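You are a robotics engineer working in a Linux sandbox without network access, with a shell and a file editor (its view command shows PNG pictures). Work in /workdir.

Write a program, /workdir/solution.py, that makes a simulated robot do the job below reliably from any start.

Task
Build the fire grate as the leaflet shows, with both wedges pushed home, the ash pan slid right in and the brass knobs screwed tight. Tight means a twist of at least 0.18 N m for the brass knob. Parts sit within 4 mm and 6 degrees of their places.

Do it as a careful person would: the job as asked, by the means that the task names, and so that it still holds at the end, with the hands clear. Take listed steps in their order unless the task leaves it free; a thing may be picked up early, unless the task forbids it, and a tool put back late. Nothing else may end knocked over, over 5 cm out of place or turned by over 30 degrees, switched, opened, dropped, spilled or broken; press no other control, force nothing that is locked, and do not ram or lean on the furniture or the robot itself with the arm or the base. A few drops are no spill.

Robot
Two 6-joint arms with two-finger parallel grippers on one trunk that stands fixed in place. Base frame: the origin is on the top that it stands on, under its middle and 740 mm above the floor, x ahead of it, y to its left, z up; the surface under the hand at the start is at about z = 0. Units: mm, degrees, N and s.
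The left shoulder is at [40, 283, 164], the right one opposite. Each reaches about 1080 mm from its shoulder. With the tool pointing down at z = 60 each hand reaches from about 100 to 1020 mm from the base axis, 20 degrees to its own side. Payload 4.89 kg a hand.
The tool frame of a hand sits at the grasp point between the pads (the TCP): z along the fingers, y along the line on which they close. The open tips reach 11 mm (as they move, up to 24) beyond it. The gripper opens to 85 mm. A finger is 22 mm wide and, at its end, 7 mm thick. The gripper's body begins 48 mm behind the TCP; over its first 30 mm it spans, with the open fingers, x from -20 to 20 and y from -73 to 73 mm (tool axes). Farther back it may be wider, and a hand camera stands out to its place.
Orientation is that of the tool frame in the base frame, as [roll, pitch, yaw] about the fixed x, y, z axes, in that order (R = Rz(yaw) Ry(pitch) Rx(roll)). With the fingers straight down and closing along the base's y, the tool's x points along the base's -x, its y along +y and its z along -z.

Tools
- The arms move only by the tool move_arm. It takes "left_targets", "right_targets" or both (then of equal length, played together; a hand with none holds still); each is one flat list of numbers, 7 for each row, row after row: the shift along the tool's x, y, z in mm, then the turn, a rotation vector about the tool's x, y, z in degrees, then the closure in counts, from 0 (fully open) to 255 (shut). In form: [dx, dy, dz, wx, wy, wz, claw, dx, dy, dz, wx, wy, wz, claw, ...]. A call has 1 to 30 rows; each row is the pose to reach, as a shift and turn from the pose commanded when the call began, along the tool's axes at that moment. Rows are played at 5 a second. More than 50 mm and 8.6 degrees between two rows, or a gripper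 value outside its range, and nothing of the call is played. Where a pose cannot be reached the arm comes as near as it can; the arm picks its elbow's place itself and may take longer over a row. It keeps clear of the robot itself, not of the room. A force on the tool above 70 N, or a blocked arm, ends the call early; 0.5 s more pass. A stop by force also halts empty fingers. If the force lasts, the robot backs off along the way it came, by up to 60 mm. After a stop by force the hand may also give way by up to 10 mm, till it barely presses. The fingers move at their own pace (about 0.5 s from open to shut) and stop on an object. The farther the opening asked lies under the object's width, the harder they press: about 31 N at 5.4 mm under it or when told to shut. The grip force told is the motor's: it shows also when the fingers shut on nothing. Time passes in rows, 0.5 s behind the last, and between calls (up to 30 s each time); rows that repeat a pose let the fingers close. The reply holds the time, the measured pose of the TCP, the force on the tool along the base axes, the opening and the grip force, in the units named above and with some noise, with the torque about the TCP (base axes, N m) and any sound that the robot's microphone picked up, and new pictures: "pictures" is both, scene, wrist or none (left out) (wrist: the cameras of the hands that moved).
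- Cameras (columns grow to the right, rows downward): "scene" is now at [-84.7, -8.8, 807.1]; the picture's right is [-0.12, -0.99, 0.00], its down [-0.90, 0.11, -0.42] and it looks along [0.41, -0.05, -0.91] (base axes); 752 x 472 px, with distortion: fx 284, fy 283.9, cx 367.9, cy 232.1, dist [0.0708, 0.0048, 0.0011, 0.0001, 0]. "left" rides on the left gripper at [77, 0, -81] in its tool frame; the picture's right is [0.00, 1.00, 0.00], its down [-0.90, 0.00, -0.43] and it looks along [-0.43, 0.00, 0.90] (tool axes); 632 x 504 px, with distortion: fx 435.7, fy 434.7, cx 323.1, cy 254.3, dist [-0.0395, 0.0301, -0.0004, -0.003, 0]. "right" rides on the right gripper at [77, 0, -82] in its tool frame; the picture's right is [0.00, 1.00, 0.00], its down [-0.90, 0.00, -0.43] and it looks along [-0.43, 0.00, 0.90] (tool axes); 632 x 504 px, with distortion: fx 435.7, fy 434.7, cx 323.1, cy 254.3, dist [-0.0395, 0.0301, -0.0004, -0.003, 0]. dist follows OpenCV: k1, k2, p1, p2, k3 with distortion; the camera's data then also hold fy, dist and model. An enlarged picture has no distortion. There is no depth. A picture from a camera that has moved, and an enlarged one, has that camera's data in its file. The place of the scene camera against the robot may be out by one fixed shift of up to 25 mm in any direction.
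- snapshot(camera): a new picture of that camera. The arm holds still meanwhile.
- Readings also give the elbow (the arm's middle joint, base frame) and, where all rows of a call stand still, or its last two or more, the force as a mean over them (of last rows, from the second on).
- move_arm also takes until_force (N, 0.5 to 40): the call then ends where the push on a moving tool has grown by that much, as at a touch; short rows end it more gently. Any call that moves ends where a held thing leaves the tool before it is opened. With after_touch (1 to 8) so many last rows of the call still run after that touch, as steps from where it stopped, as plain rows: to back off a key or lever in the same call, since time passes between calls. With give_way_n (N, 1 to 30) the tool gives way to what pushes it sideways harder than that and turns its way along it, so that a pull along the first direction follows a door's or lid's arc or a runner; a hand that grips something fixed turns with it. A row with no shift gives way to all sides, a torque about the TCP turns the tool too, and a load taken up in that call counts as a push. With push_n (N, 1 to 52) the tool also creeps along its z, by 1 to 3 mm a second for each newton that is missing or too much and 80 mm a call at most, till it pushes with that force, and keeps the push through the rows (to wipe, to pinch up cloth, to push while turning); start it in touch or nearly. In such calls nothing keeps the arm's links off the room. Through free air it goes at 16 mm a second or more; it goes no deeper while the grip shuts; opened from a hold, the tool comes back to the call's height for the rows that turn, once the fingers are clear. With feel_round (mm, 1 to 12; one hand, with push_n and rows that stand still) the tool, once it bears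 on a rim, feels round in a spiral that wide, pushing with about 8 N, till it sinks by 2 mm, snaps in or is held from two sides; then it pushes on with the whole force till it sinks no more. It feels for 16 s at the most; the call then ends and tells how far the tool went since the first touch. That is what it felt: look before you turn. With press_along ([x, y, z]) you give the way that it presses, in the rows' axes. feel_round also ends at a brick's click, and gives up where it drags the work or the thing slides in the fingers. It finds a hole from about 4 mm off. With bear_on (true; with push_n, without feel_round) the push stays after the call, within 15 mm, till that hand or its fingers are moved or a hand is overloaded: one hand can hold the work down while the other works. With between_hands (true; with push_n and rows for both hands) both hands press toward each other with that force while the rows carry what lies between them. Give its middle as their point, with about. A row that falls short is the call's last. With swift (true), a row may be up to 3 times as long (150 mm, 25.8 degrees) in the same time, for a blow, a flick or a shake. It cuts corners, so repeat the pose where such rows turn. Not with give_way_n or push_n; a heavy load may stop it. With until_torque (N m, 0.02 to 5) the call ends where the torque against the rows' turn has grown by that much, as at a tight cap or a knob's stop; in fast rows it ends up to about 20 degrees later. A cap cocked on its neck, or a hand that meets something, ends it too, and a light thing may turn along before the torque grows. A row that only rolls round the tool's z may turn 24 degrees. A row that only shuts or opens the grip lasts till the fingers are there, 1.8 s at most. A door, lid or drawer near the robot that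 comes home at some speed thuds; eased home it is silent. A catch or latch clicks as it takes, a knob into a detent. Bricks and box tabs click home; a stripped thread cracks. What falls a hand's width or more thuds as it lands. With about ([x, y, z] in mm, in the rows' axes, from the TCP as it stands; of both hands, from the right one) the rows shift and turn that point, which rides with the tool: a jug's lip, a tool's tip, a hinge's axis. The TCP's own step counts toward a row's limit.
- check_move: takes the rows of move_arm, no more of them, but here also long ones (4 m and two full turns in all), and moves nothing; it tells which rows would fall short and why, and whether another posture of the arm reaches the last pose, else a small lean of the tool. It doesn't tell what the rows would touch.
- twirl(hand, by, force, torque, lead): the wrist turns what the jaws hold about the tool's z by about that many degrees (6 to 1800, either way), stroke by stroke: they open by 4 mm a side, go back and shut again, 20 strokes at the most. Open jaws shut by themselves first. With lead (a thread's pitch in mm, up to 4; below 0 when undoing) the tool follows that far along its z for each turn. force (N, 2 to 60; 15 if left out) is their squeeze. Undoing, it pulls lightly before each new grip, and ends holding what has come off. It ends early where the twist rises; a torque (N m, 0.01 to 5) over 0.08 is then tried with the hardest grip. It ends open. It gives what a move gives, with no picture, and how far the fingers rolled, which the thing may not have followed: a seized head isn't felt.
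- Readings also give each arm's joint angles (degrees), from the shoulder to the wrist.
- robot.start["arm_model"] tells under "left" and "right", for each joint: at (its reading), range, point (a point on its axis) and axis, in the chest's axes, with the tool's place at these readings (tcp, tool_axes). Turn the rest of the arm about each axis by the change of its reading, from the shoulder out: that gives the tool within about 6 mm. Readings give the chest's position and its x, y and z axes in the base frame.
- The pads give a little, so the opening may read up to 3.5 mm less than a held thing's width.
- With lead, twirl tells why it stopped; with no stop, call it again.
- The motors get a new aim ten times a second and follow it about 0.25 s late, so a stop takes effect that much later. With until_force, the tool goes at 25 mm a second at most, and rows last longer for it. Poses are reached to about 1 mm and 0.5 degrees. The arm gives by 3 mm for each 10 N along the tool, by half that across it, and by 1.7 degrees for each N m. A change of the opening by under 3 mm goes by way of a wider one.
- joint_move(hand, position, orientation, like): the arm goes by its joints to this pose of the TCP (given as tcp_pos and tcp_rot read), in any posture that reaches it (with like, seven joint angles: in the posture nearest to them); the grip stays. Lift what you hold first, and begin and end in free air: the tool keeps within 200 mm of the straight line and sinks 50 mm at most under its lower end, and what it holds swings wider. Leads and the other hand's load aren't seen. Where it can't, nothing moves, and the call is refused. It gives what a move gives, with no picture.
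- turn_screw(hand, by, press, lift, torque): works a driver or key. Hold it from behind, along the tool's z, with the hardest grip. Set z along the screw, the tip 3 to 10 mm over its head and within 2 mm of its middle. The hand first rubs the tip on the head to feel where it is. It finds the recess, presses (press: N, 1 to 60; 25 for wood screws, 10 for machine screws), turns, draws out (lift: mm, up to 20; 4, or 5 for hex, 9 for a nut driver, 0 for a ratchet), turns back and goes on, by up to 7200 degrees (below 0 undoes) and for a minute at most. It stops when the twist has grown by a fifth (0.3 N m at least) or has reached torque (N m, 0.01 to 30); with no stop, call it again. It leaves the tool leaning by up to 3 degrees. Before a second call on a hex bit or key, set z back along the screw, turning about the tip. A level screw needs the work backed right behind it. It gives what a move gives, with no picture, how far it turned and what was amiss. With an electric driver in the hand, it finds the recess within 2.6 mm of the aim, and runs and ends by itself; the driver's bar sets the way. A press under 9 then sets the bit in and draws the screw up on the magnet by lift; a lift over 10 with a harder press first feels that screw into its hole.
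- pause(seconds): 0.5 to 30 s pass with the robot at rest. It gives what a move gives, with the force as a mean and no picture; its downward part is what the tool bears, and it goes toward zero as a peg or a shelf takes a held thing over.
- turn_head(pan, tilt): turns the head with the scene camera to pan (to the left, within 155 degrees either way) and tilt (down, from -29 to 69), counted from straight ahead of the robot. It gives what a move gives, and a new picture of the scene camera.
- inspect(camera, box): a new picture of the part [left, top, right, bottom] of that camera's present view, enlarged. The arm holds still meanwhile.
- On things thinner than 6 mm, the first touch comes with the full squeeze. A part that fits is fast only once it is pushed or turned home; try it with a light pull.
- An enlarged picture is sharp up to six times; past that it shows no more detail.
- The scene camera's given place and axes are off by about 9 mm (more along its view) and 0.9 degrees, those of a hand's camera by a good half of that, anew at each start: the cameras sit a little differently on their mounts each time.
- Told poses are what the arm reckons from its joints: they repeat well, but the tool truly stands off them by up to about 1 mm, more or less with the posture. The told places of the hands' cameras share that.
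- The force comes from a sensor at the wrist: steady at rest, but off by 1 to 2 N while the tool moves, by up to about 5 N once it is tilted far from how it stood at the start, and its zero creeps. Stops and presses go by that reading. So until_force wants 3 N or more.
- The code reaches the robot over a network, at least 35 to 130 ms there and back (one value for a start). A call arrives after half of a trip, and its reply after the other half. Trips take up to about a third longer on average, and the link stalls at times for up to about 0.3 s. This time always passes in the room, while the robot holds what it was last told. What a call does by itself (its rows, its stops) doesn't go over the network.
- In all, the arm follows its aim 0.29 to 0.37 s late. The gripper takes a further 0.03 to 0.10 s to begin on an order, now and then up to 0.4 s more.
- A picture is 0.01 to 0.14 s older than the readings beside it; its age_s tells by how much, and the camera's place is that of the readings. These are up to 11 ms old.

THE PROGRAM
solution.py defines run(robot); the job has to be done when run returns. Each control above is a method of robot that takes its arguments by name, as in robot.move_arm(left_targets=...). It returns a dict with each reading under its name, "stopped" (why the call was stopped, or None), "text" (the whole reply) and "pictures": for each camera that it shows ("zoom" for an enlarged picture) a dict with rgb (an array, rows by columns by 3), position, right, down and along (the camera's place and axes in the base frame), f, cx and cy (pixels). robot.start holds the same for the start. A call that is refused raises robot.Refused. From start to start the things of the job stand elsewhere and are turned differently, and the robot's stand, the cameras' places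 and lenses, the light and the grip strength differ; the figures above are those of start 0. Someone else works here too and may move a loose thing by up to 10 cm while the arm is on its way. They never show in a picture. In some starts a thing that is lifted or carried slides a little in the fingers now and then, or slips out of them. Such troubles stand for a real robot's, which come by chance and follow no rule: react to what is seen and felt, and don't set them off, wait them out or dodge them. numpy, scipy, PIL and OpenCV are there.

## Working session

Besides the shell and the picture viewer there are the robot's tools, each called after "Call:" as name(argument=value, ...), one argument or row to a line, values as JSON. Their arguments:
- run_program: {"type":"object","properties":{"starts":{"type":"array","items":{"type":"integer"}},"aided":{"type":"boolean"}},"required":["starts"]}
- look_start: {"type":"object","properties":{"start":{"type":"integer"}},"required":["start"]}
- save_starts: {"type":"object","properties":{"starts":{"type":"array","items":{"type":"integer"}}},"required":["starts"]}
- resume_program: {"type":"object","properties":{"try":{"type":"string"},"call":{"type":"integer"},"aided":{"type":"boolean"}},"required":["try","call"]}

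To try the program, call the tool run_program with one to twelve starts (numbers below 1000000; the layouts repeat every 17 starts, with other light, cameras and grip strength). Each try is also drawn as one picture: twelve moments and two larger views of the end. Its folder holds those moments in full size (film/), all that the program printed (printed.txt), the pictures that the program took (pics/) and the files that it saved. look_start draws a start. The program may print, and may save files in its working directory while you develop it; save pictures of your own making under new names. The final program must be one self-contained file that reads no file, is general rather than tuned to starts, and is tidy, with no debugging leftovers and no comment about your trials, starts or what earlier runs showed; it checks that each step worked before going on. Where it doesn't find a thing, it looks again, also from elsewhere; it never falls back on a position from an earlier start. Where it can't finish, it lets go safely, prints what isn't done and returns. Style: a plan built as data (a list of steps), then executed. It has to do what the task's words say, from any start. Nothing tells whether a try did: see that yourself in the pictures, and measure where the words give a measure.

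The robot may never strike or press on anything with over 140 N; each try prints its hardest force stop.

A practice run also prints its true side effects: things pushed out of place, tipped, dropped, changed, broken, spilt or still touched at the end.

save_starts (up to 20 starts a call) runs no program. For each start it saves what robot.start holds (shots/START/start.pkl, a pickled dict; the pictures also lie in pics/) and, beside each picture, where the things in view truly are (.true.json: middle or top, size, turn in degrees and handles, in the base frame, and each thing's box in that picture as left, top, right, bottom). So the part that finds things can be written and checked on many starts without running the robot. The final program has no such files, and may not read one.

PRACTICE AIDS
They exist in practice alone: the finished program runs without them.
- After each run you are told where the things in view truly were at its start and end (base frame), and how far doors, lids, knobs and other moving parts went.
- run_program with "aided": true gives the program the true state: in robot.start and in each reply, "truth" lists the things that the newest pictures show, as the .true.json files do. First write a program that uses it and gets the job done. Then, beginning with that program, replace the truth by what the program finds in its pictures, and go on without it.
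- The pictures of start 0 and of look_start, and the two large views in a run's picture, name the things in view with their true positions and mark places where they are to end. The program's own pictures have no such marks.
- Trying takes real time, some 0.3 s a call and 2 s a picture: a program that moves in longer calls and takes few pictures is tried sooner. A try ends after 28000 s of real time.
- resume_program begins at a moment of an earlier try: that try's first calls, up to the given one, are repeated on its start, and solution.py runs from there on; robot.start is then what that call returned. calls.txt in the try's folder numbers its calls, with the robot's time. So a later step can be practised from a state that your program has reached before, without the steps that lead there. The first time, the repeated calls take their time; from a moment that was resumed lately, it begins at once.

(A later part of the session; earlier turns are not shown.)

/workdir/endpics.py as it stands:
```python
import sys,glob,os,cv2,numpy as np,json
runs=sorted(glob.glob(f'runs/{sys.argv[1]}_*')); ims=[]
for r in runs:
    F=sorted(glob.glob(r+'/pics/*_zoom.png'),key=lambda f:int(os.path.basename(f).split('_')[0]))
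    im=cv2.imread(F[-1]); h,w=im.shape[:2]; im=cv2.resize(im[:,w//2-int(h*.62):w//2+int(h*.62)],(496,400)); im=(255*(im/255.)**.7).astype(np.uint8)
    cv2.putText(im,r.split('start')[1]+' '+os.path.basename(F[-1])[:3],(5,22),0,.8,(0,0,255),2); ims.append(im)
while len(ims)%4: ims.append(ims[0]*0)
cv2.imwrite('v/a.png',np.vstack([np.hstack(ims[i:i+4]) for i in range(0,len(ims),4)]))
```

```bash
cd /workdir && cat src/i_hands.py src/h_plan.py
```

```text
# ---------------------------------------------------------------------------
# Taking, passing and putting down
# ---------------------------------------------------------------------------

EMPTY = 1.0
# How far a part can roll and yaw between the pads, which flat faces cannot.
WOBBLE = {"twisted rail": (25, 8), "pan": (10, 3)}
TOPPLING = ("post", "fireback")
POST_SHOULDER = 108


def allow_for_thread(arm):
    """A narrow opening tells that a post has slid on until the fingers have it by its thread."""
    part = arm.held
    if part.kind == "post" and arm.opening < 8.5:
        tips = carry(inv(part.local), finger_reach(arm.opening) * Z)
        part.local = part.local @ shift(z=min(0, tips[2] - POST_SHOULDER))


class Handler(Planner):
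    def __init__(self, robot):
        super().__init__(robot)
        self.current = self.frame
        self.taken_from = None

    def open_wide(self, arm):
        """Takes the fingers out of the camera's way, if there is room."""
        if arm.jaws < OPEN and self.clearance(Posture(arm, arm.T, OPEN), arm.other.posture().whole) > 3:
            self.set_jaws(arm, OPEN)

    def hover(self, move):
        part, arm, grasp = move[:3]
        self.tell(move)  #DBG
        self.current, tool = part, part.T @ grasp.take
        lifted = [Posture(arm, T, grasp.width, (part.kind, inv(grasp.hold))) for T in lifting(tool, move.lift)]
        if self.room_for(arm, [Posture(arm, tool @ shift(z=-APPROACH), OPEN)]) < 5:
            self.set_jaws(arm, move.opening)
        self.travel(arm, tool @ shift(z=-APPROACH), [Posture(arm, tool, move.opening), *lifted])

    def refit_part(self, part, views):
        """Corrects the place of a part that lies still."""
        if slid_lengthwise(part, views, self.bodies):
            raise Trouble(f"the {part.kind} has been moved along its length")
        before = part.local
        share = settle(sights_of(views, [part], self.bodies), sliding(part, 3, 5))
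        if share < CERTAIN:
            part.local = before
            share = refit(views, [part], self.bodies, 8, 8)
        self.note('look', views, [part], round(share, 2), untwist(inv(before) @ part.local))  #DBG
        if share < BORNE_OUT:
            part.local = before
            if sum(s.matches()[1] for s in sights_of(views, [part], self.bodies)) > 15:
                raise Trouble(f"the {part.kind} is not where it was")

    def grip(self, move):
        part, arm, grasp = move[:3]
        tool, arm.jaws = part.T @ grasp.take, move.opening
        self.follow(arm, [tool @ shift(z=-42)], pace=0.5)
        self.touch(arm, tool, 6, step=5)
        self.say(arm, 'down', untwist(inv(tool) @ arm.T))  #DBG
        if gap(arm.T, tool)[0] > 2.5:
            raise Trouble(f"the fingers met something on their way to the {part.kind}")
        self.set_jaws(arm, 0)
        if abs(arm.opening - grasp.width) > 4 or arm.opening < EMPTY:
            raise Trouble(f"the fingers closed to {arm.opening:.1f} mm on the {part.kind}")
        x, _, z = (inv(arm.T) @ tool)[:3, 3]
        part.local, part.on, arm.held = shift(x, 0, z) @ inv(grasp.hold), arm, part

    def take(self, move):
        """Grips and lifts a part, and looks whether one that is held far from its middle has sagged."""
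        part, arm, grasp = move[:3]
        self.failed.append((arm, part.T @ grasp.take))
        self.hover(move)
        self.refit_part(part, [self.snap(arm)])
        self.grip(move)
        self.taken_from = part.T
        self.haunts.append(Body(part.kind, part.T))
        stopped = self.play(arm, stepped([arm.aim, *lifting(arm.aim, move.lift)], 6), until_force=16)["stopped"]
        if stopped:
            raise Trouble(f"the {part.kind} did not come up ({stopped})")
        self.failed.pop()
        self.say(arm, 'lifted')  #DBG
        if math.dist(part.middle[:2], arm.T[:2, 3]) > 42:
            self.glance_at_load(arm)

    def measure_grip(self, arm, views, least):
        """Measures how the held part sits in the fingers, allowing for a slide. False if it is not seen there."""
        allow_for_thread(arm)
        part, fits, (roll, yaw) = arm.held, [], WOBBLE.get(arm.held.kind, (0, 0))
        before, pads = part.local, inv(part.local) @ shift(z=finger_reach(arm.opening) - 6)
        for doubt, (mm, degrees) in enumerate(((0, 0), (12, 20), (35, 100))):
            if doubt < 2 or max(fits)[0] < 0.7:
                part.local = before
                if doubt:
                    slide = Slack(part, (mm, 0, mm, roll, degrees, yaw), pads)
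                    scan(sights_of(views, [part], self.bodies), slide, 2.5 * doubt, 125 * degrees + 500 * roll)
                sights = sights_of(views, [part], self.bodies)
                adjust(sights, [Slack(part, (1, 0.5, 1, 0.5 + roll / 10, 2, 0.5 + yaw / 10), pads)])
                fits.append((support(sights) - 0.05 * doubt, doubt, part.local))
        share, _, part.local = max(fits)
        self.note('grip', views, [part, self.frame], [round(float(f[0]), 2) for f in fits], untwist(inv(pads) @ inv(before) @ part.local @ pads))  #DBG
        if share < least:
            part.local = before
        return share >= least

    def glance_at_load(self, arm):
        self.measure_grip(arm, [self.snap(arm), self.zoom(arm.held.middle, 450)], BORNE_OUT)

    def check_grip(self, arm, views):
        if arm.opening < EMPTY or not self.measure_grip(arm, views, 0.52):
            raise Trouble(f"the {arm.held.kind} is not seen in the fingers")

    def release(self, arm):
        arm.held = self.taken_from = None
        self.set_jaws(arm, float(arm.opening) + 7)
        self.follow(arm, [self.withdrawn(arm, RETREAT)], pace=0.7)
        self.open_wide(arm)

    def let_go(self, arm, on=None):
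        arm.held.put(arm.held.T, on)
        self.release(arm)

    def put_down(self, arm, places):
        """Leaves the held part in the first of these resting poses where the hand has room. False if there is none."""
        part = arm.held
        for place in places:
            tool = place @ inv(part.local)
            down, above = Posture(arm, tool, arm.opening + 6), raised(tool, 55)
            if min(self.room_for(arm, [down, arm.posture(above)]), down.gripper.lowest + 3) > 0:
                self.travel(arm, above, [arm.posture(tool)])
                self.touch(arm, raised(tool, -4), 6, step=5)
                self.let_go(arm)
                part.put(place)
                return True
        return False

    def hand_over(self, first, ways):
        """Lifts a part with one hand and takes it with the other. Returns the other hand's move."""
        part, giver, taker = first.part, first.arm, first.arm.other
        self.take(first)
        for _ in range(3):
            meeting = self.meeting(part, giver, inv(part.local), first.grasp.width, ways)
            if not meeting:
                break
            offer, move = meeting
            self.tell(move)  #DBG
            self.travel(giver, offer @ inv(part.local))
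            if not self.reach(taker, offer @ move.grasp.take @ shift(z=-2 * APPROACH)):
                break
            self.check_grip(giver, [self.snap(giver), self.snap(taker), self.zoom(part.middle, 350)])
            if max(np.divide(gap(part.T @ move.grasp.take, offer @ move.grasp.take), (15, 10))) < 1:
                self.grip(move)
                self.release(giver)
                return move
        raise Trouble(f"the {part.kind} cannot be passed to the other hand")

    def pick_up(self, parts, ways, pass_upright=True):
        """Gets one of the parts into a hand that can bring it along one of the ways. Returns the move, or None."""
        move = self.choose(parts, ways)
        if move:
            self.take(move)
            return move
        first = self.choose_giver([part for part in parts if pass_upright or part.T[2, 2] < 0.9], ways)
        return first and self.hand_over(first, ways)

    def shift_aside(self, part, shunned=()):
        """Moves a part to a free spot where it is easy to take, upright if that can be done. False if no hand can."""
        for upright, allowed in ((True, part.kind not in TOPPLING), (False, part.T[2, 2] < 0.9)):
            ways = self.free_spots(part, shunned, upright) if allowed else []
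            move = ways and self.pick_up([part], ways)
            if move:
                if not self.put_down(move.arm, [way.poses[-1] for way in (move.way, *ways)]):
                    raise Trouble(f"there is no room to put the {part.kind} down")
                self.search_around(part.middle)
                return True
        return False

    # After trouble

    def unload(self, arm):
        """Leaves the held part where it rests, or else puts it back, on a free spot or, at worst, straight down."""
        part = arm.held
        self.set_jaws(arm, 0)
        if arm.opening < EMPTY:
            arm.held = None
            self.lose(part)
            return
        if min(part.lowest, separation(part, self.frame, 9)) > 3:
            self.touch(arm, self.withdrawn(arm, 40), 12, step=5)
            self.glance_at_load(arm)
            places = [self.taken_from] * (self.taken_from is not None) + [w.poses[-1] for w in self.free_spots(part)]
            if self.put_down(arm, places):
                return
            while not self.touch(arm, raised(arm.aim, -60), 5, step=5) and arm.T[2, 3] > 0:
                pass
        self.let_go(arm)

    def free_hands(self):
        """Leaves both hands empty and parked."""
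        for arm in sorted(self.arms, key=lambda arm: arm.held is not None):
            if arm.held:
                self.unload(arm)
            if arm.T[2, 3] < 70 or self.clearance(arm.posture(), arm.other.posture().whole) < 12:
                self.set_jaws(arm, max(arm.jaws, float(arm.opening) + 7 * (arm.jaws == 0)))
                self.touch(arm, self.withdrawn(arm, 60), 12, step=5)
        for arm in sorted(self.arms, key=lambda arm: -arm.T[2, 3]):
            self.park(arm)
            self.open_wide(arm)


# ---------------------------------------------------------------------------
# Choosing a hand and a grasp
# ---------------------------------------------------------------------------

# A place to pinch a part: the fingers close along the y of `at`, and their tips go `depth` beyond it.
# The hand may be turned about that y by up to `swing`.
Pinch = namedtuple("Pinch", "at width depth cost swing", defaults=[180])
# `take` and `hold` are the tool's pose in the part's axes before and after the fingers have closed.
Grasp = namedtuple("Grasp", "take hold width steady cost")
# The poses of a part on its way to somewhere, the first of them in free air. A narrow way needs a steady grasp.
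Way = namedtuple("Way", "poses cost narrow", defaults=[True])
Move = namedtuple("Move", "part arm grasp opening lift way cost")

ENDWISE, EDGEWISE = turn(Z, 90), turn(X, 90)


def pinches(width, depth, places, facing=np.eye(4)):
    return [Pinch(shift(x, y, z) @ facing, width, depth, cost) for x, y, z, cost in places]


def along(offsets, z, per_mm, cost=0.0):
    return [(x, 0, z, cost + per_mm * abs(x)) for x in sorted({s * x for x in offsets for s in (-1, 1)})]


PINCHES = {
    "bar": (pinches(11.8, 6, along((0, 12, 23, 34, 45), 10, 0.03)) + pinches(11.8, 12, along((71,), 30, 0.07))
            + pinches(11.8, 1, along((0, 23), 10, 0.03, 1.5))),
    "keeper": pinches(22.6, 4, along((0, 15.5, 31, 46.5), 4, 0.08)),
    "wedge": pinches(13.4, 6, [(-2, 0, 9, 0)]),
    "fireback": pinches(5, 10, along((0, 20), 64, 0.08)) + pinches(5, 0, along((0, 20), 64, 0.08, 1.5)),
    "pan": pinches(14, 10, [(0, -73.3, 14, 0)], ENDWISE),
    "post": pinches(11.6, 14, [(0, 0, 88, 0)]) + pinches(11.6, 14, [(0, 0, 88, 0)], ENDWISE),
    "plain rail": pinches(11.4, 5, along((0, 15.5, 46.5), 6, 0.08)),
    "twisted rail": pinches(11, 3, along((0, 15, 30), 3, 0.08)),
    "knob": [Pinch(flat(0, 0, yaw, 20.4), 28, depth, cost)
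             for yaw in range(0, 180, 30) for depth, cost in ((12, 0), (7, 2))],
}
# Pinches that only serve to get a part out of an awkward place or pose.
MAKESHIFTS = {
    "bar": (pinches(14.6, 5, along((33, 45), 7.3, 0.05), EDGEWISE)
            + pinches(9.6, 5, along((0, 14), 9.8, 0, 2), EDGEWISE)),
    "keeper": pinches(22.6, 4, along((75, 100), 4, 0.08)) + pinches(8, 8, along((0, 35), 4, 0), EDGEWISE),
    "wedge": pinches(5.2, 4, [(30, 0, 4.5, 1)]) + pinches(10.7, 4, [(30, 0, 5.3, 1)], EDGEWISE),
    "fireback": pinches(77, 4, along((99,), 38.4, 0), EDGEWISE),
    "pan": [Pinch(shift(0, 58.9, 19), 3, 10, 2, swing=45)],
    "post": [Pinch(flat(0, 0, yaw, z), width, 5, cost) for yaw in (0, 90)
             for z, width, cost in ((40, 11.6, 1), (75, 11.6, 1), (14, 11.6, 3), (121, 5.8, 4))],
    "plain rail": pinches(11.4, 5, along((77.5, 95), 6, 0.08)) + pinches(10.5, 5, along((0, 35), 5.8, 0), EDGEWISE),
    "twisted rail": pinches(8.2, 6, along((73, 95), 6, 0.05)) + pinches(11, 6, along((0, 30), 6, 0), EDGEWISE),
    "knob": [Pinch(flat(0, 0, yaw, -4), 17.8, 7, 0) for yaw in range(0, 180, 30)],
}
PITCHES = sorted(range(-165, 181, 15), key=abs)
ROLLS = {"bar": (0, -10, 10, -20, 20),
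         **dict.fromkeys(("keeper", "wedge", "post", "plain rail", "twisted rail"), (0, -15, 15, -28, 28))}
ROLLING = ("post", "knob")
HELD_SQUARELY = ("knob", "twisted rail")
PAD = 11.0
APPROACH, RETREAT, ELBOW_ROOM = 75, 80, 50
# How far a part is lifted straight up, and then back along the fingers.
LIFTS = ((30, 30), (30, 10), (85, 10), (18, 10), (8, 5))
BASE_ROOM = 116


def squaring(part):
    """The turn about its own axis that closing fingers give to a part that can roll."""
    return turn(Z, heading(part.T[2]) if part.kind in ROLLING and abs(part.T[2, 2]) < 0.9 else 0)


def grasps(part):
    """The ways to take hold of a part as it lies, the best first."""
    spin = squaring(part)
    T, found, proper = part.T @ spin, [], PINCHES[part.kind]
    for (index, pinch), pitch, roll in product(enumerate(proper + MAKESHIFTS.get(part.kind, [])), PITCHES,
                                               ROLLS.get(part.kind, (0,))):
        square = pinch.at @ turn(Y, pitch)
        slope, cant, upright, height = (T @ square)[2]
        lean = math.degrees(math.acos(np.clip(upright, -1, 1)))
        if lean < 50 and abs(pitch) <= pinch.swing:
            height -= 1.5 + (pinch.width / 2 + 11) * abs(cant + math.sin(math.radians(roll)))
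            edge = PAD * (np.clip(height / (pinch.depth * upright + PAD * abs(slope)), 0.2, 1) if lean > 25 else 1)
            depth = min(pinch.depth, (height - edge * abs(slope)) / upright)
            cost = pinch.cost + 0.05 * lean + 0.25 * abs(roll) + 0.3 * (pinch.depth - depth) - 2 * min(depth, 0)
            steady = index < len(proper) and (roll == 0 or part.kind == "bar")
            steady &= pitch == 0 or part.kind not in HELD_SQUARELY
            for flip in (0, 180) if depth > -2 else ():
                tool = flat(np.sign(slope) * (PAD - edge), 0, flip, finger_reach(pinch.width) - depth) @ DOWN
                found.append(Grasp(spin @ square @ turn(X, roll) @ tool, square @ tool, pinch.width, steady, cost))
    return sorted(found, key=lambda grasp: grasp.cost)


def second_grasps(kind, hold, width):
    """The good grasps that are left for the other hand while one holds a part."""
    fingers = gripper(hold, width + 10)
    for grasp in free_grasps(kind):
        if -0.8 < hold[:3, 2] @ grasp.take[:3, 2] < 0.5 and all(
                separation(gripper(grasp.take @ shift(z=-back), grasp.width + play), fingers, 5) > 4.5
                for back, play in ((0, 0), (0, 22), (25, 22), (APPROACH, 22))):
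            yield grasp


@lru_cache(maxsize=None)
def free_grasps(kind):
    """The grasps with which a hand takes a part over; the pan's wall serves when the pan has to be turned upright."""
    aloft = Body(kind, shift(z=100))
    return [grasp for grasp in grasps(aloft) if (grasp.cost < 2.4 if grasp.steady else kind == "pan")]


def lifting(tool, lift):
    return [pose(offset) @ tool for offset in lift]


def stepped(poses, step):
    """The poses, with others between them at about the given spacing."""
    shares = [np.arange(0, 1, step / (gap(A, B)[0] + 1)) for A, B in zip(poses, poses[1:])]
    return [between(A, B, share) for A, B, each in zip(poses, poses[1:], shares) for share in each] + [poses[-1]]


class Planner(Bench):
    def __init__(self, robot):
        super().__init__(robot)
        self.failed = []

    def room_for(self, arm, postures, part=None):
        room = 10.0
        for posture in postures:
            room = self.clearance(posture, arm.other.base, [part], room) if room > 0 else room
        return room

    def lifts(self, part, tool):
        """Series of shifts that bring a part up; one that lies by an arm's base is first drawn out from there."""
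        offsets = np.vstack([(carry(part.T, part.shape.cloud) - arm.kinematics.root) * (1, 1, 0) for arm in self.arms])
        nearest = offsets[np.linalg.norm(offsets, axis=1).argmin()]
        out = BASE_ROOM * unit(nearest) - nearest
        sidelong = [(up * Z, up * Z + out, 45 * Z + out) for up in (12, 24) if out @ nearest > 0]
        return sidelong + [(up * Z, up * Z - back * tool[:3, 2]) for up, back in LIFTS]

    def weigh(self, part, arm, grasp, ways):
        """The best move with this hand and grasp, or None. Without any ways, the part is only lifted."""
        tool, width, load = part.T @ grasp.take, grasp.width, (part.kind, inv(grasp.hold))
        if not grasp.steady and any(way.narrow for way in ways):
            return None
        failures = [gap(T, tool) for other, T in self.failed if other is arm]
        if arm.kinematics.joints(tool) is None or sum(distance < 60 for distance, _ in failures) > 1:
            return None
        if separation(gripper(part.T @ grasp.hold, width + 2), part, 1) < 0:
            return None
        for play in (22, 14, 9, 5):
            taking = [Posture(arm, tool @ shift(z=-back), width + play) for back in (0, 12, 25, 50, APPROACH)]
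            room = self.room_for(arm, taking, part)
            if room > play / 4:
                break
        if room < 0.7 or separation(taking[0].gripper, part, 1) < 0:
            return None
        for lift in self.lifts(part, tool):
            lifted = [Posture(arm, T, width, load) for T in lifting(tool, lift)]
            if self.room_for(arm, lifted[1:], part) > 4:
                break
        else:
            return None
        cost = grasp.cost + 2 / room + 5 / play + 3 * sum(sum(failure) < 25 for failure in failures)
        move, best = Move(part, arm, grasp, min(OPEN, width + play), lift, None, cost), None
        for way in ways or [Way([lifted[-1].bodies[1].T], 0)]:
            tools = [P @ grasp.hold for P in way.poses]
            if best and best.cost < cost + way.cost + 0.5 or any(arm.kinematics.joints(T) is None for T in tools):
                continue
            placing = [Posture(arm, tools[-1], width + 6), *(Posture(arm, T, width) for T in stepped(tools, 20)),
                       Posture(arm, tools[0], width, load), Posture(arm, tools[-1] @ shift(z=-RETREAT), width + 6)]
            room = min(self.room_for(arm, placing, part), 8 * placing[0].gripper.lowest, 8 * taking[0].gripper.lowest)
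            stand = room > 0.7 and next(self.stands_clear_of(arm.other, taking + lifted), None)
            if stand and any(self.stands_clear_of(arm.other, placing)):
                stretch = sum(max(0, 50 - p.q[2]) + 3 * max(0, p.q[0] - 50) for p in (taking[0], placing[0]))
                total = (cost + way.cost + 2 / room + 0.05 * stretch + 0.002 * abs(taking[0].q[5] - placing[0].q[5])
                         + 0.004 * (taking[0].q[0] + placing[0].q[0]) + (stand is not arm.other.stands[0]))
                if best is None or total < best.cost:
                    best = move._replace(way=way, cost=total)
        return best

    def choose(self, parts, ways):
        """The best move that brings one of the parts along one of the ways, or None."""
        best = None
        for part in parts:
            for grasp, arm in product(grasps(part), self.arms):
                if best and best.cost < grasp.cost + 1.5:
                    break
                move = self.weigh(part, arm, grasp, ways)
                if move and (best is None or move.cost < best.cost):
                    best = move
        return best

    # Passing a part from hand to hand

    def meeting_poses(self, giver, hold, take):
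        """Poses for a part at which both hands point about equally far down, preferably not over the frame."""
        up, sideways = -unit(hold[:3, 2] + take[:3, 2]), giver.side * unit(take[:3, 2] - hold[:3, 2])
        axes = pose((hold[:3, 3] + take[:3, 3]) / 2, np.c_[np.cross(sideways, up), sideways, up])
        spots = sorted(product((300, 400, 500), (-260, -130, 0, 130, 260), (0, -30, 30), (130, 230)),
                       key=lambda s: s[3] + abs(s[2]) - min(250, math.dist(s[:2], self.frame.middle[:2])))
        return [flat(*spot) @ inv(axes) for spot in spots]

    def meeting(self, part, giver, hold, width, ways):
        """Where a hand can hold out a part, and the other hand's move from there; or None."""
        taker, found, before = giver.other, None, (part.local, part.on)
        for grasp in takewhile(lambda _: not found, second_grasps(part.kind, hold, width)):
            approach = [grasp.take @ shift(z=-back) for back in (0, 25, APPROACH, 2 * APPROACH)]
            for T in self.meeting_poses(giver, hold, grasp.take):
                giving = Posture(giver, T @ hold, width, (part.kind, inv(hold)))
                leaving = Posture(giver, T @ hold @ shift(z=-RETREAT), width + 10)
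                if min(self.clearance(p, taker.base, [part]) for p in (giving, leaving)) > 15 and all(
                        self.clearance(p, giving.balls, [part]) > 10 and self.clearance(giving, p.balls, [part]) > 10
                        for p in (Posture(taker, T @ each, grasp.width + 22) for each in approach)):
                    part.put(T)
                    move = self.weigh(part, taker, grasp, ways)
                    found = move and (T, move)
                    break
        part.local, part.on = before
        return found

    def choose_giver(self, parts, ways):
        """A move that lifts one of the parts so that the other hand can take it along one of the ways, or None."""
        for part in parts:
            moves = (self.weigh(part, arm, grasp, []) for grasp in grasps(part)
                     if any(second_grasps(part.kind, grasp.hold, grasp.width)) for arm in self.arms)
            for move in sorted(islice(filter(None, moves), 24), key=lambda move: move.cost):
                if self.meeting(part, move.arm, move.grasp.hold, move.grasp.width, ways):
                    return move
        return None

    # Setting a part aside

    def free_spots(self, part, shunned=(), upright=True):
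        """Ways to set a part down on the bare table, within easy reach; upright, or else as it lies."""
        rest = (np.eye(4) if upright else pose(R=part.T[:3, :3]) @ squaring(part)) @ pose(-part.shape.middle)
        rest = raised(rest, -Body(part.kind, rest).lowest)
        berths = {**{body: 20 for body in self.bodies if body is not part}, **dict.fromkeys(shunned, ELBOW_ROOM)}
        spots = sorted(product(range(170, 640, 35), range(-490, 491, 35)),
                       key=lambda p: math.hypot(p[0] - 380, 0.6 * p[1]) + 0.3 * math.dist(p, part.middle[:2]))
        ways, taken = [], []
        for spot, yaw in product(spots, (0, 90, 45, 135)):
            trial = Body(part.kind, flat(*spot, yaw) @ rest)
            corners = carry(inv(self.table.T) @ trial.T, trial.shape.corners)
            if (len(taken) < 14 and all(math.dist(spot, other) > 90 or yaw != turned for other, turned in taken)
                    and np.all(np.abs(corners[:, :2]) < self.table.shape.half[:2] - 40)
                    and all(separation(trial, other, mm) >= mm for other, mm in berths.items())
                    and self.handy(trial, part)):
                taken.append((spot, yaw))
                for T in (trial.T, flat(*spot, yaw + 180) @ rest):
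                    ways.append(Way([raised(T, 60), raised(T, 20), T], 0.1 * len(taken), narrow=False))
        if not ways:
            raise Trouble(f"there is no free spot for the {part.kind}")
        return ways

    def handy(self, trial, part):
        """Whether a hand could take the part by its best grasp, if it lay as `trial` does."""
        return any(self.room_for(arm, [Posture(arm, trial.T @ grasp.take, grasp.width + 14)], part) > 4
                   for grasp in grasps(trial)[:2] for arm in self.arms)
```

```bash
cd /workdir && cat src/e_find.py; python3 endpics.py 036
```

```text
# ---------------------------------------------------------------------------
# Finding things on the table
# ---------------------------------------------------------------------------

BORNE_OUT, CERTAIN = 0.6, 0.78
CELL = 2.0
CHART_SIZE = (396, 596)
CARGO = {"fireback holder": [("fireback", shift(z=8))], "post holder": [("post", shift(x, 0, 4)) for x in (-29, 29)]}
SCREENS = ("mast", "leaflet")
LONG = ("bar", "keeper", "plain rail", "twisted rail")
# The parts whose outline is the same either way up, and their heights.
REVERSIBLE = {"keeper": 8, "plain rail": 12, "twisted rail": 12, "pan": 24}
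SIDES_UP = [turn(X, 0), turn(X, 90), turn(X, -90), turn(Y, -90), turn(Y, 90), turn(X, 180)]


def with_cargo(body):
    return [body] + [Body(kind, local, body) for kind, local in CARGO.get(body.kind, ())]


def spread_out(points, count):
    chosen, distance = [], np.full(len(points), np.inf)
    while len(chosen) < min(count, len(points)):
        chosen.append(points[distance.argmax()])
        distance = np.minimum(distance, np.linalg.norm(points - chosen[-1], axis=1))
    return np.array(chosen)


@lru_cache(maxsize=None)
def stencil(kind):
    """For a thing that stands upright: its pose, points on its top, and points on the table around it."""
    group = with_cargo(Body(kind, np.eye(4)))
    corners = np.vstack([carry(b.T, b.shape.corners) for b in group])
    step = 1.0 + 0.012 * group[0].shape.radius
    axes = [np.arange(low, high, step) for low, high in zip(corners.min(0) - (9, 9, 0), corners.max(0) + 9)]
    grid = np.stack(np.meshgrid(*axes[:2], [0.0], indexing="ij"), -1)[:, :, 0]
    for z in np.arange(corners[:, 2].max() - 0.5, 0, -1.5):
        for body in group:
            bare = np.nonzero(grid[..., 2] == 0)
            grid[(*bare, 2)] = z * (body.shape.distance(carry(inv(body.T), grid[bare] + z * Z)) < step / 4)
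    covered = grid[..., 2] > 0
    inward, outward = (step * cv2.distanceTransform(np.uint8(m), cv2.DIST_L2, 3) for m in (covered, ~covered))
    top = spread_out(grid[np.abs(inward - 5) < 3.1], 50)
    grid[..., 2] = cv2.dilate(grid[..., 2], np.ones((2 * round(8 / step) + 1,) * 2))
    around = spread_out(grid[np.abs(outward - 6.5) < 1.7], 50)
    centre = np.r_[top[np.linalg.norm(top - top.mean(0), axis=1).argmin(), :2], 0]
    return pose(-centre), top - centre, around - centre


def overlap(body, others):
    points = carry(body.T, body.shape.points[::3])
    return any(np.mean(other.shape.distance(carry(inv(other.T), points)) < 1.0) > 0.12 for other in others)


def drift(body, T):
    """How far any corner of a body is from where it would be in another pose."""
    return np.abs(carry(body.T - T, body.shape.corners)).max()


def well_seen(sights):
    return sum(s.matches()[1] >= 12 for s in sights) >= 2


def refit(views, group, screens, mm, degrees):
    """Fits the first body of a group, which carries the others, where it stands. Returns the support."""
    scan(sights_of(views, group, screens), sliding(group[0], mm, degrees), 2.5)
    return settle(sights_of(views, group, screens), sliding(group[0], 3, 5))


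def slid_lengthwise(part, views, screens):
    """Whether a long part fits clearly better farther along its length, which its long edges alone would not show."""
    here, there, others = Body(part.kind, part.T), Body(part.kind, part.T), [b for b in screens if b is not part]
    if part.kind in LONG and part.on is None:
        scan(sights_of(views, [there], others), Slack(there, (110, 3, 0, 0, 0, 1)), 2.5, 2000)
    if drift(there, part.T) < 8:
        return False
    shares = [settle(sights_of(views, [body], others), sliding(body, 3, 5)) for body in (here, there)]
    return shares[1] > shares[0] + 0.07


class Chart:
    """Where, by several views, something other than the bare table or a known body is seen."""

    def __init__(self, views, table, known):
        self.views, self.known, self.maps = views, list(known), []
        self.T = table.T @ shift(*-np.multiply(CHART_SIZE, CELL / 2))
        for view in views:
            free = self.uncovered(view, self.known)
            if free.sum() > 500:
                light = np.log(self.from_above(view, view.image ** 2 / 4 - 8) + 1e-3)
                hue, level = light[..., ::2] - light[..., 1:2], light[..., 1]
                odd_hue = np.linalg.norm(hue - np.median(hue[free], 0), axis=2)
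                table_level = np.minimum(np.where(free, level, 0), np.percentile(level[free], 90))
                table_level = cv2.morphologyEx(np.float32(table_level), cv2.MORPH_CLOSE, np.ones((21, 21)))
                thing = np.maximum(ramp(odd_hue, 0.05, 0.12), ramp(table_level - level, 0.25, 0.6))
                self.maps.append((view, np.float32(np.dstack([thing * free, free]))))

    def from_above(self, view, image):
        L = (inv(view.T) @ self.T)[:3, [0, 1, 3]] * (CELL, CELL, 1)
        return cv2.warpPerspective(image, view.K @ L, CHART_SIZE, flags=cv2.INTER_LINEAR | cv2.WARP_INVERSE_MAP)

    def uncovered(self, view, bodies):
        mask = view.clear.copy()
        for body in [*bodies, *view.grippers]:
            view.paint(mask, body.shape.solids, body.T, 0)
        return self.from_above(view, cv2.erode(mask, np.ones((5, 5)))) > 0

    def layer(self, z):
        """For each cell at a height, the share of views that see something along it."""
        total = np.zeros((*CHART_SIZE[::-1], 2), np.float32)
        for view, chart in self.maps:
            x, y, height = carry(inv(self.T), view.T[:3, 3])
            k = max(0.05, 1 - z / height)
            toward_camera = np.array([[k, 0, (1 - k) * x / CELL], [0, k, (1 - k) * y / CELL]])
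            total += cv2.warpAffine(chart, toward_camera, CHART_SIZE)
        return np.pad((total[..., 0] + 0.04) / (total[..., 1] + 0.1), 120, constant_values=0.4)

    def guesses(self, kind, count):
        """The poses at which a thing's stencil suits the chart best, with their scores."""
        layer = lru_cache(maxsize=None)(self.layer)
        rest, top, around = stencil(kind)
        width, points, found = layer(0).shape[1], np.r_[top, around], []
        weights = np.r_[np.full(len(top), 1 / len(top)), np.full(len(around), -0.7 / len(around))]
        heights = 5 * np.rint(points[:, 2] / 5)
        anchors = np.flatnonzero(layer(heights[np.abs(top[:, :2]).sum(1).argmin()]) > 0.45)
        best, best_yaw = np.zeros(len(anchors)), np.zeros(len(anchors))
        for yaw in np.arange(0, 360, 450 / SHAPES[kind].radius):
            offsets = np.rint(carry(turn(Z, yaw), points)[:, :2] / CELL).astype(int) @ (1, width)
            score = sum(w * layer(z).take(anchors + o) for w, z, o in zip(weights, heights, offsets))
            best_yaw[score > best] = yaw
            best = np.maximum(best, score)
        places = CELL * (np.c_[anchors % width, anchors // width] - 120)
        while len(found) < count and best.max(initial=0) > 0.35:
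            i = best.argmax()
            found.append((float(best[i]), self.T @ flat(*places[i], best_yaw[i]) @ rest))
            best[np.linalg.norm(places - places[i], axis=1) < 20] = 0
        return found

    def find(self, kind, wanted):
        """Up to `wanted` things of a kind that are not yet known, each followed by what it carries."""
        trials, sure = [], {}
        for score, T in self.guesses(kind, 6 * wanted + 6):
            group = with_cargo(Body(kind, T))
            better = [body for body in sure if sure[body] > score + 0.12]
            if len(better) < wanted and len(trials) < 3 * wanted + 6 and not overlap(group[0], self.known + better):
                share = refit(self.views, group, self.known + group, 8, 12)
                trials.append((share + score / 2, share, group))
                if share > CERTAIN and not overlap(group[0], sure):
                    sure[group[0]] = score
        found = []
        for _, share, group in sorted(trials, key=lambda trial: -trial[0]):
            if share > BORNE_OUT and len(found) < wanted and not overlap(group[0], self.known):
                found.append(group)
                self.known += group
        print('   find', kind, [(round(s, 2), round(2 * (m - s), 2)) for m, s, g in trials if g in found], 'not', max([(round(s, 2), round(2 * (m - s), 2)) for m, s, g in trials if not overlap(g[0], self.known)], default=0))  #DBG
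        for view, chart in self.maps:
            chart *= self.uncovered(view, sum(found, []))[..., None]
        return sum(found, [])


def near_brass(view):
    warmth = np.log(view.image[..., 0] / view.image[..., 2])
    return cv2.dilate(np.uint8(warmth > np.median(warmth) + 0.15), np.ones((7, 7)))


def turned_over(part):
    return part.T @ shift(z=REVERSIBLE[part.kind]) @ turn(Y, 180)


def at_rest(part):
    """Tidies the measured pose of a part: the right way up if both ways look alike, and level if it nearly is."""
    T = part.T
    if T[2, 2] < 0 and part.kind in REVERSIBLE:
        T = turned_over(part)
    if T[2, 2] > math.cos(2.5 / part.shape.radius) and abs(T[2, 3]) < 3:
        T = flat(*part.middle[:2], heading(T[:3, 0])) @ shift(*-part.shape.middle[:2])
    part.put(T)
    part.put(shift(z=max(0, -part.lowest)) @ T)
    return part


def tell_side_up(pan, views, screens):
    """Corrects which side of the pan is up, by whether the edge of its floor shows."""
    upright, overturned = sorted((pan.T, turned_over(pan)), key=lambda T: -T[2, 2])
    others = [body for body in screens if body is not pan]
    sights = sights_of(views, [Body("pan floor", upright)], [Body("pan", upright), *others])
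    if sum(s.matches()[1] for s in sights) > 200:
        pan.put(upright if support(sights) > 0.22 else overturned)


class Clues:
    """The edges in some views that no known body explains, and the points in space at which they meet."""

    def __init__(self, views, table, known, brass=False):
        self.views, self.known, self.brass = views, list(known), brass
        self.maps = [self.unexplained(view, table) for view in views]
        grid = carry(table.T, np.mgrid[-396:400:8, -596:600:8, 6:170:10].reshape(3, -1).T)
        near, seen = np.zeros((2, len(grid)))
        for view, maps in zip(views, self.maps):
            local = carry(inv(view.T), grid)
            distance = maps.min(0)[view.cells(view.pixels(local))]
            seen += distance < UNSEEN
            near += (distance < UNSEEN) & (distance * local[:, 2] < 6 * view.focal[0])
        share = near / (seen + 1)
        self.points, self.weights = grid[share > 0.55], share[share > 0.55] ** 8

    def unexplained(self, view, table):
        """Edge maps of what is not known, in which what lies behind known bodies counts as unseen."""
        mask, covered = np.zeros((2, *view.clear.shape), np.uint8)
        view.paint(mask, [box(x, x + 99, y, y + 99, 0, 0) for x in range(-396, 396, 99) for y in range(-594, 594, 99)],
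                   table.T, 1)
        for body in [*view.grippers, *(body for body in self.known if body.kind in SCREENS)]:
            view.paint(mask, body.shape.solids, body.T, 0)
        mask = cv2.erode(mask & view.clear, np.ones((9, 9)))
        for body in self.known:
            view.paint(covered, body.shape.solids, body.T, 1)
            sight = Sight(view, body, self.known, most=3000)
            ends = [view.pixels(carry(sight.L, sight.points + mm * sight.tangents)) for mm in (-2, 2)]
            if len(sight.points):
                cv2.polylines(mask, np.stack(ends, 1).round().astype(np.int32), False, 0, 5)
        maps = view.edge_maps((mask & near_brass(view) if self.brass else mask) > 0)
        return np.where((covered >= mask) & (maps > 3), UNSEEN, maps)

    def spots(self, count):
        """The places at which most is unexplained."""
        weights, found = self.weights.copy(), []
        centres = self.points[np.argsort(-weights)[:3000:6]]
        around = cdist(centres, self.points)
        while len(found) < count and weights.any():
            best = ((around < 40) @ weights).argmax()
            found.append(centres[best])
            weights[around[best] < 160] = 0
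        return found

    def guess(self, shape, side_up, rng, count=12000):
        """The pose with about that side up in which a shape explains the clues best."""
        probe = cdist(spread_out(shape.points, 40), shape.points).argmin(1)
        points, tangents = shape.points[probe] - shape.middle, shape.tangents[probe]

        def score(R, t, tolerance):
            t[:, 2] = np.maximum(t[:, 2], -(R[:, 2] @ points.T).min(1))
            return sum(view.fitness(maps, R, t, points, tangents, tolerance, unseen=0.22)
                       for view, maps in zip(self.views, self.maps))

        angles = np.c_[rng.normal(size=(count, 2)) * rng.choice([2, 12, 25], (count, 1)), rng.uniform(0, 360, count)]
        R = Rotation.from_euler("xyz", angles, degrees=True).as_matrix() @ side_up[:3, :3]
        t = rng.choice(self.points, count, p=self.weights / self.weights.sum())
        t -= np.einsum("nij,nj->ni", R, rng.choice(points, count))
        t[::2, 2] = 0
        scores = np.concatenate([score(R[i:i + 1000], t[i:i + 1000], 8) for i in range(0, count, 1000)])
        for keep, tolerance in ((80, 7), (60, 6), (40, 5), (30, 4), (20, 3), (10, 2.5), (5, 2), (3, 2)):
            each = 1200 // keep
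            best = np.repeat(np.argsort(-scores)[:keep], each)
            steps = rng.normal(size=(keep, each, 6)) * tolerance * rng.uniform(0.2, 0.9, (keep, each, 1))
            steps[:, 0] = 0
            steps = steps.reshape(-1, 6) / np.r_[1, 1, 1, np.sqrt(shape.half @ shape.half - shape.half ** 2)]
            R, t = R[best] @ Rotation.from_rotvec(steps[:, 3:]).as_matrix(), t[best] + steps[:, :3]
            scores = score(R, t, tolerance).reshape(keep, -1)
            scores = np.where(scores == scores.max(1, keepdims=True), scores, 0).ravel()
        return pose(t[scores.argmax()], R[scores.argmax()]) @ pose(-shape.middle)

    def freshness(self, sights):
        """The share of a body's outline that lies on unexplained edges."""
        hits = sum(s.view.fitness(self.maps[self.views.index(s.view)], s.body.T[None, :3, :3], s.body.T[None, :3, 3],
                                  s.points[s.outline], s.tangents[s.outline], 2, unseen=0)[0] for s in sights)
        return hits / (sum(s.matches()[1] for s in sights) + 4)

    def merit(self, body, likely=False):
        """Fits a body, and tells how well the views bear it out; 0 if they don't, or if nothing carries it."""
        before, slack = body.T, sliding if likely else floating
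        scan(sights_of(self.views, [body], self.known), slack(body, 3, 250 / body.shape.radius), 2)
        for _ in range(3):
            sights = sights_of(self.views, [body], self.known)
            share = settle(sights, slack(body, 3, 10)) + 0.2 * self.brass
        fresh, seen = self.freshness(sights) + 0.1 * self.brass, sum(s.matches()[1] for s in sights)
        if likely and drift(body, before) < 8:
            share, fresh = share + 0.08, fresh + 0.2
        merit = (2 * share + fresh) * (seen / (seen + 1.5 * body.shape.radius / body.shape.spacing)) ** 2
        gaps = [max(separation(body, other, 9), 0 if other.kind in CARGO else -9) for other in self.known]
        rest = min(body.lowest, *gaps)
        return merit * (well_seen(sights) and share > 0.74 and fresh > 0.38 and merit > 1.86 and abs(rest) < 4.5)

    def find(self, kind, likely):
        """A part of a kind, in one of the likely poses or in any other; or None."""
        rng = np.random.default_rng(0)
        merits = {body: self.merit(body, level) for level in (True, False) for body in (Body(kind, T) for T in likely)}
        for _ in range(3):
            guesses = [Body(kind, self.guess(SHAPES[kind], side_up, rng)) for side_up in SIDES_UP if self.weights.any()]
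            for body in guesses:
                merits[body] = self.merit(body)
                self.weights[np.linalg.norm(self.points - body.middle, axis=1) < 35] = 0
            best = max(merits, key=merits.get)
            if merits[best]:
                print('   found', kind, round(merits[best], 2), best.middle, best.T[2, :3])  #DBG
                return at_rest(best)
        print('   not found', kind)  #DBG
        return None
```

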